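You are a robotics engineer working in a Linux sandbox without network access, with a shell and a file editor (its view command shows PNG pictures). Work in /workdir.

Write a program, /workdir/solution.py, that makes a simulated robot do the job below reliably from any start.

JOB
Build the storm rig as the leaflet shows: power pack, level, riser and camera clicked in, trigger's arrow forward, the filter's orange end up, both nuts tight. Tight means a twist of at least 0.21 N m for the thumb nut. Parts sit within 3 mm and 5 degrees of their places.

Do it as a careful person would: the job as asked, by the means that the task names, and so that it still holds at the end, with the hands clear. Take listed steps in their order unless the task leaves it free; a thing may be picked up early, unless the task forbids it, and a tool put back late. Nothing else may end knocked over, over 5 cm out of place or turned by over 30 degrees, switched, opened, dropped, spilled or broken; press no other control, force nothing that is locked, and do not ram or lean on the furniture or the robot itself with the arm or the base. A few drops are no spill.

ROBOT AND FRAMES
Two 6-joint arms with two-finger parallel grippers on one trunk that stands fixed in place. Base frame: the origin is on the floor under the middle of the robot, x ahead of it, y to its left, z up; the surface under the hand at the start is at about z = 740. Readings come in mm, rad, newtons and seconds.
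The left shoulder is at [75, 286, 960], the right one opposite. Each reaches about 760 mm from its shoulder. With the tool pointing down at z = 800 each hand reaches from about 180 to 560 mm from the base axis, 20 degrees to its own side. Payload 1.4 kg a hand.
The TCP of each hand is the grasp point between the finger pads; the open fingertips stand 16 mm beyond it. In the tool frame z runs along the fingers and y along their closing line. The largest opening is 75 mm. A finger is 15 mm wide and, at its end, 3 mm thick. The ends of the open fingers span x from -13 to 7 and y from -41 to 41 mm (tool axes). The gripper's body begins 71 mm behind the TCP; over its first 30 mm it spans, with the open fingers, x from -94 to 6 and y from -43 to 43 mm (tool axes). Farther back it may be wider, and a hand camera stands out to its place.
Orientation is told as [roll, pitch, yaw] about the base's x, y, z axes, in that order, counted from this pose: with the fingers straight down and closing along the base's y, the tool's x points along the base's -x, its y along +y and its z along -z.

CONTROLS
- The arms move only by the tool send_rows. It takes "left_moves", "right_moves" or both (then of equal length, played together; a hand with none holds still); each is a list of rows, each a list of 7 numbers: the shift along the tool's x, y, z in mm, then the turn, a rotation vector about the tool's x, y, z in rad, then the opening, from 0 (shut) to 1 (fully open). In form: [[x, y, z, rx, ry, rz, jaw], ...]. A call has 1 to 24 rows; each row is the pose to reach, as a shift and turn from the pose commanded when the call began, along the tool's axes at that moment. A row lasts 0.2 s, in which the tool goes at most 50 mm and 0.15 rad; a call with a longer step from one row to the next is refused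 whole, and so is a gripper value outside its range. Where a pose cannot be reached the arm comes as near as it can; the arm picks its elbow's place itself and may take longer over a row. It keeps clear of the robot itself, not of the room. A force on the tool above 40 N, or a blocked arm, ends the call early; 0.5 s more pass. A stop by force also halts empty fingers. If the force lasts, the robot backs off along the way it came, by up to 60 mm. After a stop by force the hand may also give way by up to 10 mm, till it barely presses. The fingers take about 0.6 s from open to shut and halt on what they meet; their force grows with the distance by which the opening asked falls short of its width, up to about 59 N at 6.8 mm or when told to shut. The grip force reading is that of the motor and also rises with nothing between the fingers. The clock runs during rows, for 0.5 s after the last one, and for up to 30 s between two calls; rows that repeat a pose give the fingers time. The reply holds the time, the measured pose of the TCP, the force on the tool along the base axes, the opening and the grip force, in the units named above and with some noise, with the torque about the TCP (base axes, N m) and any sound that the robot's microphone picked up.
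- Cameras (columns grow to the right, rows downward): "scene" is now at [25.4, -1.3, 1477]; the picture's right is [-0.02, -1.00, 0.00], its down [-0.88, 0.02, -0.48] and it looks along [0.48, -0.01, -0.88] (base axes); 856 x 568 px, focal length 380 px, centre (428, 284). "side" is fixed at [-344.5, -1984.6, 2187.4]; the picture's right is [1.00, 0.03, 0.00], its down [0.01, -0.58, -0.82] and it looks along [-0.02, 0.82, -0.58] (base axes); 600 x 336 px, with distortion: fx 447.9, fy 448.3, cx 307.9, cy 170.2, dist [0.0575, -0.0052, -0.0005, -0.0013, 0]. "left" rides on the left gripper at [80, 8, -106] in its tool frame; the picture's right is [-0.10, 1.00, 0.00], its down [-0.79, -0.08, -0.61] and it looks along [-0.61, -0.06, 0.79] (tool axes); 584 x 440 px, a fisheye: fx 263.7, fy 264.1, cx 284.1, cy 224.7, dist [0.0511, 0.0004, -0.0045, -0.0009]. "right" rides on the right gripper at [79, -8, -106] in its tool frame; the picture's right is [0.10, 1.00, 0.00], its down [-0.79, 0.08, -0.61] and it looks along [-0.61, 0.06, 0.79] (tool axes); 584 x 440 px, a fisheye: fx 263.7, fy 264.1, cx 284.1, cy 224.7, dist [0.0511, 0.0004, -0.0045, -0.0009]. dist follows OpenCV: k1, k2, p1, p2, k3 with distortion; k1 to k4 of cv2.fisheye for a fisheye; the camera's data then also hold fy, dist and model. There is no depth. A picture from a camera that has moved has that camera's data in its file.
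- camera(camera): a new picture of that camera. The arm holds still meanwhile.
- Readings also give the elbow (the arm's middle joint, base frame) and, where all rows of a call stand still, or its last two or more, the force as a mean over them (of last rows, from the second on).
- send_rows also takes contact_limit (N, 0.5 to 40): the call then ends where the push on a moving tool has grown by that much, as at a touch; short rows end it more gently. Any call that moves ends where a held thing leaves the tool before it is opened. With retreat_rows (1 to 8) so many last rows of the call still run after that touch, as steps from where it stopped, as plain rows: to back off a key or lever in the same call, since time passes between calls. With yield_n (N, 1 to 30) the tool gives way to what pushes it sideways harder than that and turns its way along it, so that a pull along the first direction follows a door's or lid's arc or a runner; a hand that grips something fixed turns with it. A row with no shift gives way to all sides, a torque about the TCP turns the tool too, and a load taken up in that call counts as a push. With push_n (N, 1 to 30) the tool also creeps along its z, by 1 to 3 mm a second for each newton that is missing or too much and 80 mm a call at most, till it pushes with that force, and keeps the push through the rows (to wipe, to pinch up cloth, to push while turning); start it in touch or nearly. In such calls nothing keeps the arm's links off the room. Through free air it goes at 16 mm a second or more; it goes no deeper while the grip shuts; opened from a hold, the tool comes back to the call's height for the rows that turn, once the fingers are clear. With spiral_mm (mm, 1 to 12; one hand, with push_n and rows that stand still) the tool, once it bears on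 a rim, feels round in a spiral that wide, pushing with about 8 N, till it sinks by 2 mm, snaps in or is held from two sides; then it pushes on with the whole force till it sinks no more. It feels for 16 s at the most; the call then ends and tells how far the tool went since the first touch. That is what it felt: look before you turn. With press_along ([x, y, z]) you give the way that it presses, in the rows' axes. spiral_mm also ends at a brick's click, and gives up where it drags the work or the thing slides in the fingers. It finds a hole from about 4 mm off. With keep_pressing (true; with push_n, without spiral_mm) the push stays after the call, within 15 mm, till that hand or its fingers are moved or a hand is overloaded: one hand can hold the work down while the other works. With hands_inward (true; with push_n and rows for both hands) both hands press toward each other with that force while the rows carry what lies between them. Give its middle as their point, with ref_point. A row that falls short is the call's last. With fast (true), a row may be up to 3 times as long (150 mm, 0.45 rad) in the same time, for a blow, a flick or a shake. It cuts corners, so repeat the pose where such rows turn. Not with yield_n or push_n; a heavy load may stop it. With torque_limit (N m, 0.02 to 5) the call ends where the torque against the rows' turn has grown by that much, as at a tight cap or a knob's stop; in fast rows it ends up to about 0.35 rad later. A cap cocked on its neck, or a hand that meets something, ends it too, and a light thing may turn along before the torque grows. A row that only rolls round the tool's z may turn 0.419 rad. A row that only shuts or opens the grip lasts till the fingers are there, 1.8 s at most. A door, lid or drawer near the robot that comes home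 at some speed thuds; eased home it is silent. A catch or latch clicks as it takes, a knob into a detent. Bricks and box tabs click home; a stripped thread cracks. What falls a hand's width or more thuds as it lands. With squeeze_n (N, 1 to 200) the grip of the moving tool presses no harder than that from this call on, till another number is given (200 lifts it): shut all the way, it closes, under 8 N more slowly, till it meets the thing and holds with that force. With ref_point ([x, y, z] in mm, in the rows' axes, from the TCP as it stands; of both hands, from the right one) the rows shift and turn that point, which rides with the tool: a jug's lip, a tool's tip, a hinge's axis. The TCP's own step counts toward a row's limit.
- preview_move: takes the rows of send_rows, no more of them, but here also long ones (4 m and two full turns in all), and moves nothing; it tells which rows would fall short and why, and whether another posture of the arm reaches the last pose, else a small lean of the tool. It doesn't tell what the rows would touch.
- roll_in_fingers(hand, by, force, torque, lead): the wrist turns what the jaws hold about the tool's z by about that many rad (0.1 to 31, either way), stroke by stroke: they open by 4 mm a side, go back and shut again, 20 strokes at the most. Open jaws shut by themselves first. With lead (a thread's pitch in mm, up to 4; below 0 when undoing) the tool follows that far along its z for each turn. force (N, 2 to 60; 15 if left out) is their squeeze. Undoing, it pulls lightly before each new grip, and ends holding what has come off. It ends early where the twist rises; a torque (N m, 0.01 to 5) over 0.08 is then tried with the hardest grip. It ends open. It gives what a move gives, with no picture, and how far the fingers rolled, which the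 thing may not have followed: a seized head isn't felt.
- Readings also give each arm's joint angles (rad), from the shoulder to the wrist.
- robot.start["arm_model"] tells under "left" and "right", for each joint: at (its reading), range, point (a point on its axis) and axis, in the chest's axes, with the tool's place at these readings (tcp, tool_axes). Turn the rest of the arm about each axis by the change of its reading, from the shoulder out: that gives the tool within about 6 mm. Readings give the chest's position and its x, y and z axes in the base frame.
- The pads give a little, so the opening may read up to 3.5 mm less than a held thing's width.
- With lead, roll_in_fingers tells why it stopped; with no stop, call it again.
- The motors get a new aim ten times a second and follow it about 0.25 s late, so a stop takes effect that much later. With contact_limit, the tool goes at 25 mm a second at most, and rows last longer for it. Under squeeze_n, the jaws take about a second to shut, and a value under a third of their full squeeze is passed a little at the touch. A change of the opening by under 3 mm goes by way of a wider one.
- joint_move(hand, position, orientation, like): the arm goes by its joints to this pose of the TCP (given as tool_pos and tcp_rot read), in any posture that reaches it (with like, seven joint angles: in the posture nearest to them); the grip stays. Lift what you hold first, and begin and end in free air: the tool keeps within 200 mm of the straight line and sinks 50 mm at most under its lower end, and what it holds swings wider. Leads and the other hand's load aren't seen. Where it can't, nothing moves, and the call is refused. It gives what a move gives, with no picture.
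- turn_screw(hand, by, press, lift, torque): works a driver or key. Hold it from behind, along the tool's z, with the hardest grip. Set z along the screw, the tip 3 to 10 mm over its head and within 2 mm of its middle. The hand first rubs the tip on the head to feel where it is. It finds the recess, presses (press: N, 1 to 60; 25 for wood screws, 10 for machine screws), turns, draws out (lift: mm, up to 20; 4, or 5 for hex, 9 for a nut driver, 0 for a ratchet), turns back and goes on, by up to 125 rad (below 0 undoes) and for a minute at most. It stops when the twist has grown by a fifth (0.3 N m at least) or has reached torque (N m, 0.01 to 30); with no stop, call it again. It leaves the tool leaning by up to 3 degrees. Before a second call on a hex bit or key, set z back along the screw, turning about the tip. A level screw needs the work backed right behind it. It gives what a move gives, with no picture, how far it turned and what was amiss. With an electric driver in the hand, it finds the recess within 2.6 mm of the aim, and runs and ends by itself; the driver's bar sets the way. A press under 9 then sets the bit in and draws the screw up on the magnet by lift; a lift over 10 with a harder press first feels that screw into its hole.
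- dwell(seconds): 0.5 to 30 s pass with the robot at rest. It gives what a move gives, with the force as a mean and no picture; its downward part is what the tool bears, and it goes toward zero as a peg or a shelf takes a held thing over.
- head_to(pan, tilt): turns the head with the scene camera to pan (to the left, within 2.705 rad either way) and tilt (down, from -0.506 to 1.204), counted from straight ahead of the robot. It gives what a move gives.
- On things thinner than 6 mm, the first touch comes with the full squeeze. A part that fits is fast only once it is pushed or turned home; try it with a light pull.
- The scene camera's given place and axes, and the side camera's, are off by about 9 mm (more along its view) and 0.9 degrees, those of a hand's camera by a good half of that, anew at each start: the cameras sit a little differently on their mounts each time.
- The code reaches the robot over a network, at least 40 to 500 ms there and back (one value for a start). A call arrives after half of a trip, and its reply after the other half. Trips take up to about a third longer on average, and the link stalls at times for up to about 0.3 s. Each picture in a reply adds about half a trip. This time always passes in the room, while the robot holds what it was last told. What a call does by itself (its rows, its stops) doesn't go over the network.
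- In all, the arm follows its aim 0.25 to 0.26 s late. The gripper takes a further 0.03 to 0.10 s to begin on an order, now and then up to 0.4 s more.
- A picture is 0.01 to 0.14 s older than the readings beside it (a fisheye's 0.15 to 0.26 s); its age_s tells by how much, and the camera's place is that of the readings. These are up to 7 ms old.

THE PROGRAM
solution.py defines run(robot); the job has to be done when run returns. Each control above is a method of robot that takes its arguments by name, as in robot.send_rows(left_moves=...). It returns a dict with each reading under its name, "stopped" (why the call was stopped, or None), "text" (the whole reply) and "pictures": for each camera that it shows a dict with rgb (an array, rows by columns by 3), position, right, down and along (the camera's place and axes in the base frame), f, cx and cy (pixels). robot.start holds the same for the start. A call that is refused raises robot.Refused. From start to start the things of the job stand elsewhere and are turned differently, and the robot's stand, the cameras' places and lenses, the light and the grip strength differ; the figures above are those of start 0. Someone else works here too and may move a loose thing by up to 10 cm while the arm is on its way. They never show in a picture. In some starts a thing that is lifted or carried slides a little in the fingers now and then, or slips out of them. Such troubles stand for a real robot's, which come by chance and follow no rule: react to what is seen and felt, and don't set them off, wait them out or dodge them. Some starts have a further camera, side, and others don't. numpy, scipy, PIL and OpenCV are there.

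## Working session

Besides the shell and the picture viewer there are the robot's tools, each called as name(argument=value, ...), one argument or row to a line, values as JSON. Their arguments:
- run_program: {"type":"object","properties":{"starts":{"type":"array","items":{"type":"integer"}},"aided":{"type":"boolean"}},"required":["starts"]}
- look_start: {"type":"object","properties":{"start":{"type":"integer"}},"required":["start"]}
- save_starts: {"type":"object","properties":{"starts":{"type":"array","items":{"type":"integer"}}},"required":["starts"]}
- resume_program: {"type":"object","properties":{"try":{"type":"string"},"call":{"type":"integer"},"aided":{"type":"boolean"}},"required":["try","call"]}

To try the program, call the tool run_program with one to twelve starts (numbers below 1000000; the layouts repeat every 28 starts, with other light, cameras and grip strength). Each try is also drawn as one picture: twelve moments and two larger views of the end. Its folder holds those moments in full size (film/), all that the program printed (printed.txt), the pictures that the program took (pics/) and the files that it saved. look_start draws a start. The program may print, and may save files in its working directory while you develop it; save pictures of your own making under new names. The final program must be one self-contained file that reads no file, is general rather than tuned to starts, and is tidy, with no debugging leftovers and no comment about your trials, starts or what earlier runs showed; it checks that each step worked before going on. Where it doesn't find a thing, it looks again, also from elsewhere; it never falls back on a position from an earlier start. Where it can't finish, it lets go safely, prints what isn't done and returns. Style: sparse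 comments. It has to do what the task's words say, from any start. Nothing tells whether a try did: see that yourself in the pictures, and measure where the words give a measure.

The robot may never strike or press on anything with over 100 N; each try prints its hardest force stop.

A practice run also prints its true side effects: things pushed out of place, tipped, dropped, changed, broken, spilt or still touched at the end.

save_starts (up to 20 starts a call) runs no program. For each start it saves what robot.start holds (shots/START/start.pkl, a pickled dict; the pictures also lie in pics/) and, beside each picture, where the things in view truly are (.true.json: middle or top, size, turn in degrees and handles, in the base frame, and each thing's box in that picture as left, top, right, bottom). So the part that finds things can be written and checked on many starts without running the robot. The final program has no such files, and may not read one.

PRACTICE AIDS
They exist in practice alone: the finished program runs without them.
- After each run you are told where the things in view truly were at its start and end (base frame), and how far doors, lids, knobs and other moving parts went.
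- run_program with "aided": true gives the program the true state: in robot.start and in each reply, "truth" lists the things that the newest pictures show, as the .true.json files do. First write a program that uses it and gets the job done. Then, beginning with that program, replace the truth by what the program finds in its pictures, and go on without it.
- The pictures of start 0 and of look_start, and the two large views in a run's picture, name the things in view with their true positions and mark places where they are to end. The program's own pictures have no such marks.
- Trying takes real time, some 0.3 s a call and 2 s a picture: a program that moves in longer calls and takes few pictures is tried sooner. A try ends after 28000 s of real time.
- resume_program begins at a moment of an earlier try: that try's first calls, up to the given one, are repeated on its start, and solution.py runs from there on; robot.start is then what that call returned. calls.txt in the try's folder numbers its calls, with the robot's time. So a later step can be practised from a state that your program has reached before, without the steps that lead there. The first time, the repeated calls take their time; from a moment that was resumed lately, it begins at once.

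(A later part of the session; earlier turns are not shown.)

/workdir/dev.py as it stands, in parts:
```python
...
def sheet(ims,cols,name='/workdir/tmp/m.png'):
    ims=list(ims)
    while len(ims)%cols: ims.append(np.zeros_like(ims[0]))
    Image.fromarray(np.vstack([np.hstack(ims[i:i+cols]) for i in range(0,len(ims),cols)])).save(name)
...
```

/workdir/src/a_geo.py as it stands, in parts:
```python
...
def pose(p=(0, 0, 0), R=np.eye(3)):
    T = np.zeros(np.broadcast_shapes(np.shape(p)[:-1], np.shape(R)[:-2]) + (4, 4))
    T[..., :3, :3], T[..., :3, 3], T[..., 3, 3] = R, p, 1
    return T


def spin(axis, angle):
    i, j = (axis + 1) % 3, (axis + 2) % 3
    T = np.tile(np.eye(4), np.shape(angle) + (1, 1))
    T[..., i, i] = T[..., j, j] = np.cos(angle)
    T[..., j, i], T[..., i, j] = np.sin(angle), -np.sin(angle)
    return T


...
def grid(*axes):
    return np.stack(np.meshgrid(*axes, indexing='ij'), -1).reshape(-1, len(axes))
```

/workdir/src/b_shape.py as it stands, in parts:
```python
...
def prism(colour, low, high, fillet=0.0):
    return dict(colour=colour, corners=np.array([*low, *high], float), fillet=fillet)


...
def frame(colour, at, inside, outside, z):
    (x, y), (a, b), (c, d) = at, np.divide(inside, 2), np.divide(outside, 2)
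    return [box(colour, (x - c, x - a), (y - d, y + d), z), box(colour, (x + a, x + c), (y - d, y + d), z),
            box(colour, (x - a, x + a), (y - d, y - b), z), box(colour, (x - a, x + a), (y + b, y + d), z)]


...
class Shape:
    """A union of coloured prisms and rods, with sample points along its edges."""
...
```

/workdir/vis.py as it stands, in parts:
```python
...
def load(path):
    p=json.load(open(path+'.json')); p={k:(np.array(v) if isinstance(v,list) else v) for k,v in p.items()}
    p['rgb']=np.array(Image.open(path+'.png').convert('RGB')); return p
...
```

View /workdir/tmp/m.png

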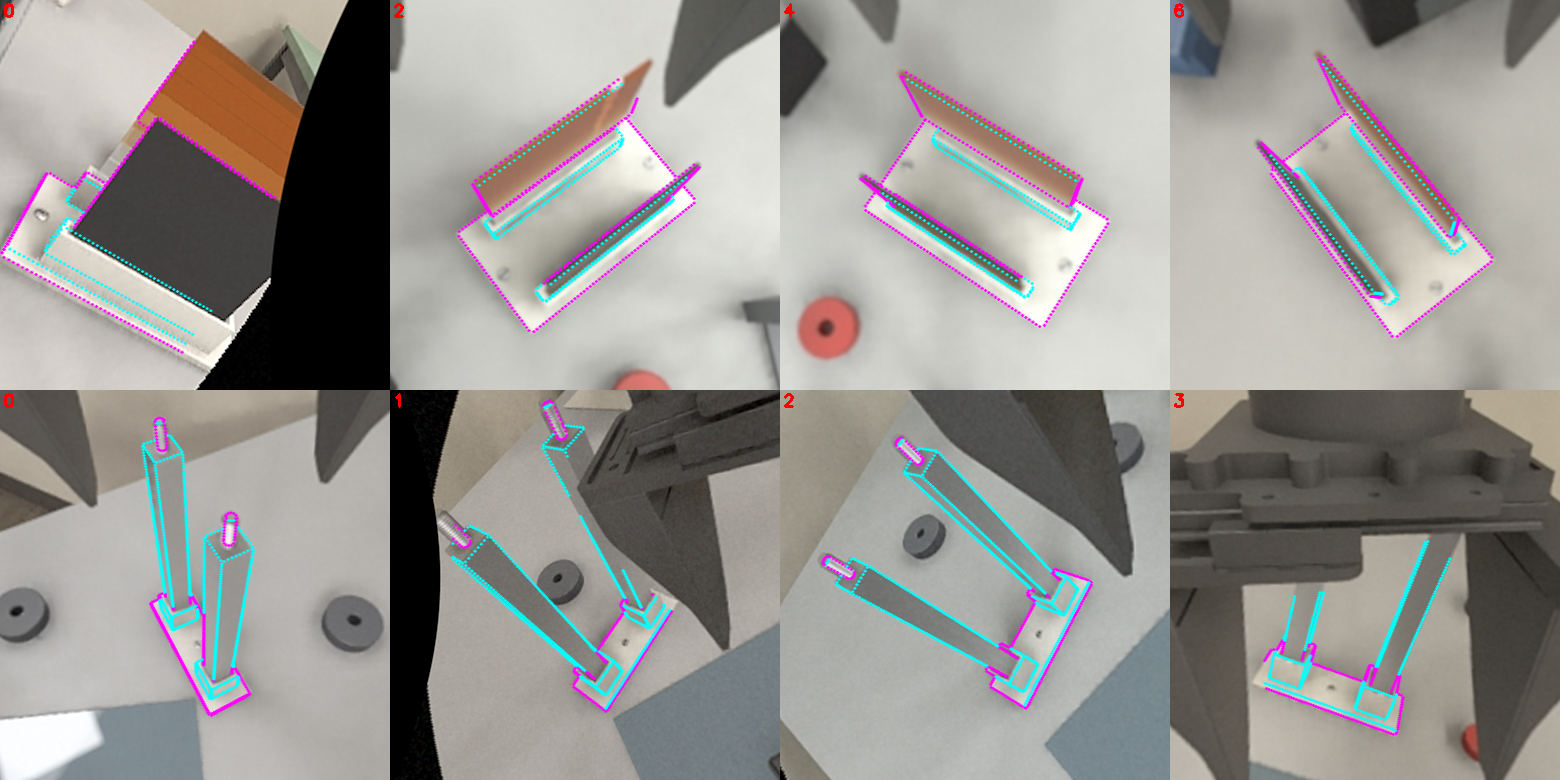

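```bash
cd /workdir && cat > src/c_parts.py <<'E'
# ---------------------------------------------------------------- the kit

# Colours relative to the table's.
BLACK, GREY, STEEL, WHITE = (0.24, 0.24, 0.24), (0.45, 0.46, 0.49), (0.76, 0.76, 0.78), (1.2, 1.2, 1.15)
SILVER, SCREEN, SLATE = (1.0, 1.0, 1.0), (0.55, 0.6, 0.6), (0.58, 0.67, 0.74)
YELLOW, ORANGE, RED = (1.15, 0.9, 0.27), (1.1, 0.52, 0.22), (0.92, 0.27, 0.24)
LIME, GREEN, BLUE = (1.05, 1.2, 0.4), (0.45, 0.8, 0.52), (0.3, 0.47, 0.72)
ALONG_Y, ALONG_X, ALL_ROUND = (0, PI), (PI / 2, -PI / 2), tuple(np.arange(24) * PI / 12)
TILTS = np.radians([-25, -12, 0, 10, 20, 30, 38, 44, 50, 60, 70, 80])


def grip(point, closings, width, cost=0.0, tilts=TILTS):
    """Ways to take a part with the fingertips at `point`. A cost of 3 or more means: for shifting it only."""
    closing, tilt = grid(closings, tilts).T
    T = pose(point) @ spin(2, closing) @ spin(0, PI) @ spin(2, PI) @ spin(1, -tilt) @ pose((0, 0, -8))
    return [(t, width, cost < 3, cost + a * a * (1 if a > 0 else 3)) for t, a in zip(T, tilt)]


class Kind:
    """`turns`: how many turns about z leave the part the same (0: round). `depth`: how far it enters its seat."""

    def __init__(self, name, solids, turns=1, grips=(), depth=0.0, lift=12.0):
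        self.name, self.shape, self.turns, self.depth, self.lift = name, Shape(solids), turns, depth, lift
        self.period = 2 * PI / (turns or 24)
        self.twins = spin(2, np.arange(turns or 24) * self.period)
        self.offered = grips


def plate_solids():
    solids = [box(YELLOW, 250, 170, (4, 9)), rod(BLACK, 26, (88, -64), (9, 16), bore=18.7)]
    for s in (-1, 1):
        solids += frame(BLACK, (97 * s, -20), (17, 17), (23.6, 23.6), (9, 41))
        solids.append(rod(SILVER, 8, (92 * s, 52), (9, 34.5), fillet=1.3))
    return (solids + frame(BLACK, (0, 58), (73, 41), (77.4, 44.8), (9, 21.8))
            + frame(BLACK, (0, -8), (37.4, 47.4), (44.8, 54.8), (9, 22.7)))


def camera_solids():
    return [box(BLACK, 123, (10, 51.5), (8.8, 62.4), 2), box(SILVER, 123, (10, 51.5), (62.4, 78), 1.5),
            rod(BLACK, 58.8, (0, 42), (-50, 8), 1), rod(SILVER, 58.8, (0, 42), (8, 10), 1),
            box(BLACK, 70, (-52, -50), (8, 78)), box(BLACK, (-61.1, -37.9), (-5.7, 14), (11.7, 62.8), 5),
            rod(BLACK, 20, (39.9, 31.8), (78, 83.5)), rod(BLACK, 18, (-32, 33.7), (78, 83.5)),
            rod(RED, 8.8, (-51, 21.7), (78, 81)), box(SILVER, 38, (11, 50.5), (78, 90), top=(30, (18.8, 51.5))),
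            box(SILVER, (6, 12), (22.8, 46.6), (90, 96.8)), box(SILVER, (-12, -6), (22.8, 46.6), (90, 96.8)),
            box(SCREEN, (-42.3, 35.2), (50.5, 51.8), (13.9, 58.3)), box(BLACK, 21.8, (48.5, 52), (70.1, 85.7)),
            box(BLACK, 36.5, (-9.7, 44), (0, 8))]


def holder_solids():
    solids = [box(GREY, 84, (3.6, 11.5), (77, 83)), box(WHITE, 24.2, (5, 10.2), (82, 83.1)),
              box(GREY, 82, (-11.4, 3.2), (0, 3.3))]
    for s in (-1, 1):
        solids.append(box(GREY, (38.4 * s, 42 * s), (-11.4, 11.5), (0, 82)))
        solids += [box(GREY, (x * s, 42 * s), y, (0, 82))
                   for x, y in ((31.1, (8.8, 11.5)), (32.1, (3.6, 6.2)), (32.1, (-5.6, 0.4)), (32.1, (-11.4, -8.6)))]
    return solids


ARROW = [[(-0.05, -15, z), (0.05, -15, z), (6.1, -4.9, z), (-6.1, -4.9, z)] for z in (29, 30.1)]
POST_SOLIDS = [box(STEEL, 16, 16, (0, 186)), rod(SILVER, 8, (0, 0), (186, 204), fillet=1)]

PLATE = Kind('ground plate', plate_solids(), 1,
             grip((0, -8, 20), ALONG_X, 44.8, 3) + grip((0, -8, 20), ALONG_Y, 54.8, 3))
LEVEL = Kind('bubble level', [rod(SILVER, 25, (0, 0), (7, 18.8), fillet=1), rod(STEEL, 17.5, (0, 0), (0, 7)),
                              rod(LIME, 21, (0, 0), (18, 18.9), bore=7)], 0,
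             grip((0, 0, 17.5), ALL_ROUND, 25), depth=7)
PACK = Kind('power pack', [box(BLACK, 70.6, 38.4, (1.5, 40), 2), box(BLACK, 71, 39, (0, 1.5)),
                           box(GREEN, 64, (-15.5, -9.5), (39, 40.1))], 2,
            grip((0, 0, 30), ALONG_Y, 38.4) + grip((0, 0, 32), ALONG_X, 70.6, 3.5)
            + grip((22, 0, 32), ALONG_Y, 38.4, 3) + grip((-22, 0, 32), ALONG_Y, 38.4, 3), depth=13)
WEIGHT = Kind('round weight', [rod(GREY, 50, (0, 0), (0, 16), fillet=1, bore=10.5),
                               rod((0.15, 0.15, 0.15), 10.5, (0, 0), (0, 15))], 0,
              grip((0, 0, 11.5), ALL_ROUND, 50)
              + [g for a in ALL_ROUND for g in grip((-8 * np.cos(a), -8 * np.sin(a), 14), [a], 50, 3, TILTS[6:9])],
              depth=25.5)
RISER = Kind('camera riser', [box(BLUE, 36.3, 46.3, (0, 39.7)), box(BLUE, 48.1, 66, (39.7, 45)),
                              *frame(BLUE, (0, 0), (38.1, 56.3), (48.1, 66), (45, 52)),
                              box(RED, (23, 28), 28, (40.4, 48.5), 0.8)], 1,
             grip((0, 0, 46), ALONG_Y, 66) + [g for s in (-1, 1) for g in grip((14 * s, 0, 47), ALONG_Y, 66, 3)
                                              + grip((0, 26 * s, 47), [-s * PI / 2], 48.1, 3)], depth=13.7)
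CAMERA = Kind('silver camera', camera_solids(), 1,
              grip((32, 30.7, 66), ALONG_Y, 41.5) + grip((40, 30.7, 64), ALONG_Y, 41.5, 0.5)
              + grip((0, -20, 44), ALONG_X, 58.8, 3) + grip((-28, 30.7, 73), ALONG_Y, 41.5, 3.5), depth=7)
TRIGGER = Kind('lightning trigger', [box(ORANGE, 34, (-19.7, 22.5), (6, 30), 2.5), prism(BLACK, *ARROW),
                                     rod(BLACK, 13, (0, 18), (-22.4, -19), 1), box(BLACK, 18, (-7.5, 10.5), (0, 2)),
                                     box(BLACK, 10, (-5, 8), (2, 6))], 1,
               grip((0, 1.4, 20), ALONG_X, 34) + grip((0, 0, 21), ALONG_Y, 45, 3))
HOLDER = Kind('filter holder', holder_solids(), 1,
              grip((0, 7.5, 82), ALONG_Y, 8) + [g for s in (-1, 1) for g in grip((38 * s, 0, 66), ALONG_Y, 23, 3)
                                                + grip((36.6 * s, 0, 62), ALONG_X, 11, 3.5)], depth=77)
DARK_FILTER = Kind('square dark filter', [box(BLACK, 75, 2, (0, 75))], 2,
                   [g for x in (0, -20, 20) for g in grip((x, 0, 71), ALONG_Y, 2, abs(x) / 20)], depth=79.7, lift=24)
TALL_FILTER = Kind('tall graduated filter', [box(ORANGE, 75, 2, (55, 100)), box(SILVER, 75, 2, (0, 55))], 2,
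                   [g for x in (0, -20, 20) for g in grip((x, 0, 94), ALONG_Y, 2, abs(x) / 20)], depth=79.7, lift=24)
POST = Kind('roof post', POST_SOLIDS, 4,
            [g for z in (172, 140, 110) for g in grip((0, 0, z), ALONG_X + ALONG_Y, 16, (172 - z) / 200)],
            depth=32, lift=34)
ROOF = Kind('rain roof', [box(SLATE, 230, 160, (0, 3)), box(BLACK, 69, 13.6, (3, 24), 1.5)]
            + [rod(SILVER, 8.5, (97 * s, 0), (2.5, 3.1)) for s in (-1, 1)], 2,
            grip((0, 0, 15), ALONG_Y, 13.6) + grip((0, 0, 16), ALONG_X, 69, 2), depth=18)
NUT = Kind('thumb nut', [rod(RED, 30, (0, 0), (4.5, 14), fillet=0.7, bore=8.4), rod(RED, 16, (0, 0), (0, 4.5)),
                         rod((0.3, 0.08, 0.06), 8.4, (0, 0), (4.5, 13.7))], 0,
           grip((0, 0, 11), ALL_ROUND, 30, 0, [0]) + grip((0, 0, 11.5), ALL_ROUND, 30, 3), depth=15)
FILTER_STAND = Kind('filter stand', [box(WHITE, 111, 64, (0, 5))]
                    + [box(WHITE, 82.8, (17 * s, 24 * s), (5, 21)) for s in (-1, 1)], 2)
POST_STAND = Kind('post stand', [box(WHITE, 115, 37, (0, 5))]
                  + [box(WHITE, (22.6 * s, 47.4 * s), 24.8, (5, 30)) for s in (-1, 1)], 2)
LEAFLET = Kind('leaflet', [prism(WHITE, *[[(x, y + d, z) for x, d in ((-210, 0), (210, 0), (210, 3), (-210, 3))]
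                                          for y, z in ((0, 0), (148, 257))])])
SHELF = Shape([box(GREY, (-200, 168), 880, (790, 864))], 50)

# The leaflet's order: part, the step that it sits on (None: the plate), and its place there.
STEPS = [(LEVEL, None, (88, -64, 9)), (PACK, None, (0, 58, 9)),
         (WEIGHT, None, (-92, 52, 9)), (WEIGHT, None, (92, 52, 9)),
         (RISER, None, (0, -8, 9)), (CAMERA, 4, (0, -17.2, 45)), (TRIGGER, 5, (0, 32.5, 92)),
         (HOLDER, 5, (0, -58.4, 1)), (DARK_FILTER, 7, (0, 1.9, 3.3)), (TALL_FILTER, 7, (0, -7.1, 3.3)),
         (POST, None, (97, -20, 9)), (POST, None, (-97, -20, 9)), (ROOF, None, (0, -20, 195)),
         (NUT, 12, (97, 0, 3)), (NUT, 12, (-97, 0, 3))]


E
python - <<'E'
exec(open('/workdir/dev.py').read())
for s in range(28):
    st=pickle.load(open(f'/workdir/shots/{s}/start.pkl','rb'))
import re
for f in sorted(glob.glob('/workdir/runs/00[4-7]*/log.pkl')):
    for tag,c,r in pickle.load(open(f,'rb')):
        l=[t for t in r.get('truth',[]) if t['name']=='leaflet']
        if l: print(f,l[0]); break
print([ (k.name,len(k.shape.skin),len(k.shape.edges),len(k.offered)) for k in globals().values() if isinstance(k,Kind)])
ims=[np.array(Image.open(glob.glob(f'/workdir/runs/008_start{s}/pics/00[1-9]_scene.png')[0])) for s in (0,1,5,10,20,21)]
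sheet([cv2.resize(i,None,fx=.75,fy=.75,interpolation=cv2.INTER_AREA) for i in ims],2)
E
```

```text
Traceback (most recent call last):
  File "<stdin>", line 6, in <module>
ValueError: too many values to unpack (expected 3)
```

View /workdir/tmp/m.png

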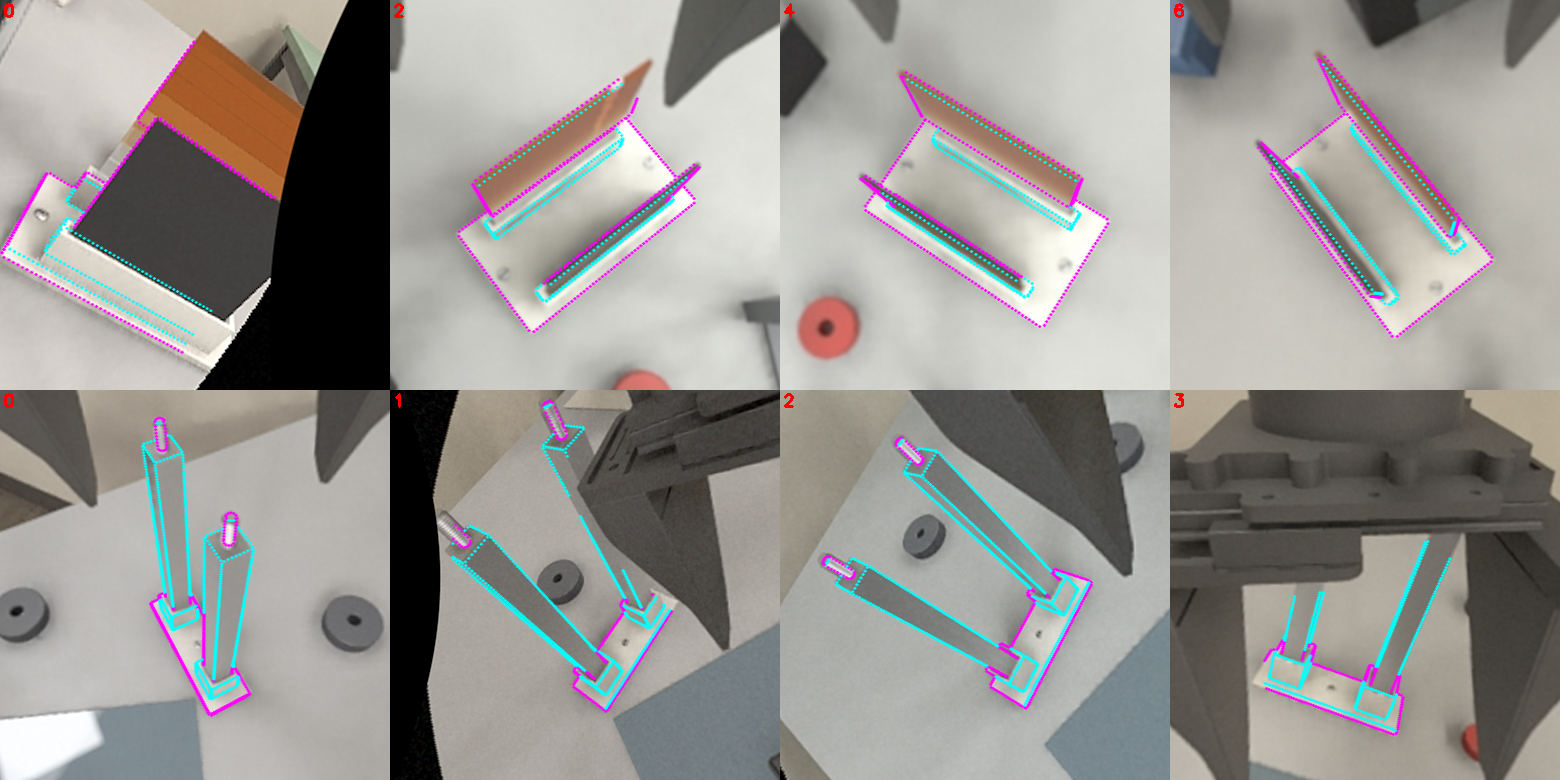

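```bash
cd /workdir && ls -la . src tmp | head -120
```

```text
.:
total 64
drwxr-xr-x  8 agent agent 4096 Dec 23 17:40 .
drwxr-xr-x 22 root  root  4096 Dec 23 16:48 ..
-rw-r--r--  1 agent agent 5759 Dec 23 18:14 dev.py
-rw-r--r--  1 agent agent 1546 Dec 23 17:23 kin.py
-rw-r--r--  1 agent agent 2799 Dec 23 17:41 mv0.py
drwxr-xr-x  2 agent agent 4096 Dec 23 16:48 pics
drwxr-xr-x 23 agent agent 4096 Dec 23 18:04 runs
drwxr-xr-x 30 agent agent 4096 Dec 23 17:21 shots
-rw-r--r--  1 agent agent 5300 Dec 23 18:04 solution.py
drwxr-xr-x  2 agent agent 4096 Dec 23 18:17 src
drwxr-xr-x  3 agent agent 4096 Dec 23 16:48 start0
drwxr-xr-x  2 agent agent 4096 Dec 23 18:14 tmp
-rw-r--r--  1 agent agent 1497 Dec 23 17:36 vis.py

src:
total 48
drwxr-xr-x 2 agent agent 4096 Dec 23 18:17 .
drwxr-xr-x 8 agent agent 4096 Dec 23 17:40 ..
-rw-r--r-- 1 agent agent 2435 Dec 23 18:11 a_geo.py
-rw-r--r-- 1 agent agent 9013 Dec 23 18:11 b_shape.py
-rw-r--r-- 1 agent agent 8138 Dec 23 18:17 c_parts.py
-rw-r--r-- 1 agent agent 8179 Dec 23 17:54 d_view.py
-rw-r--r-- 1 agent agent 5098 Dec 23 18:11 e_arm.py

tmp:
total 4696
drwxr-xr-x 2 agent agent    4096 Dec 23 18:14 .
drwxr-xr-x 8 agent agent    4096 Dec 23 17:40 ..
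-rw-r--r-- 1 agent agent     584 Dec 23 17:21 a.py
-rw-r--r-- 1 agent agent     283 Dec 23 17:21 b.py
-rw-r--r-- 1 agent agent     889 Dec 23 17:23 c.py
-rw-r--r-- 1 agent agent     643 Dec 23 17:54 cam.pkl
-rw-r--r-- 1 agent agent    1402 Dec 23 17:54 cam.py
-rw-r--r-- 1 agent agent     709 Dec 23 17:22 d.py
-rw-r--r-- 1 agent agent     768 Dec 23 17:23 e.py
-rw-r--r-- 1 agent agent     664 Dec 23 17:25 f.py
-rw-r--r-- 1 agent agent    9701 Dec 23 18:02 finger.pkl
-rw-r--r-- 1 agent agent    3081 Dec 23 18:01 finger.py
-rw-r--r-- 1 agent agent     501 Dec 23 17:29 g.py
-rw-r--r-- 1 agent agent     638 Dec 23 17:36 h.py
-rw-r--r-- 1 agent agent     977 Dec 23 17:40 i.py
-rw-r--r-- 1 agent agent  164329 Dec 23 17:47 kin1.pkl
-rw-r--r-- 1 agent agent    1046 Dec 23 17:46 kin1.py
-rw-r--r-- 1 agent agent    2711 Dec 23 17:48 kin2.py
-rw-r--r-- 1 agent agent    2141 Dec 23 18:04 kin3.py
-rw-r--r-- 1 agent agent 1220325 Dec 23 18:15 m.png
-rw-r--r-- 1 agent agent  543367 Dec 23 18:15 m1.png
-rw-r--r-- 1 agent agent  677017 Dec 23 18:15 m2.png
-rw-r--r-- 1 agent agent 1894940 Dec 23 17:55 m3.png
-rw-r--r-- 1 agent agent  189129 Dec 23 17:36 m4.png
-rw-r--r-- 1 agent agent     744 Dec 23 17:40 plate.py
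-rw-r--r-- 1 agent agent    1608 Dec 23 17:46 relog.py
-rw-r--r-- 1 agent agent    1556 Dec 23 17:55 riser.py
-rw-r--r-- 1 agent agent    1597 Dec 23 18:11 selfc.py
-rw-r--r-- 1 agent agent    2314 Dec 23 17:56 small.py
-rw-r--r-- 1 agent agent    1738 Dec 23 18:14 stands.py
```

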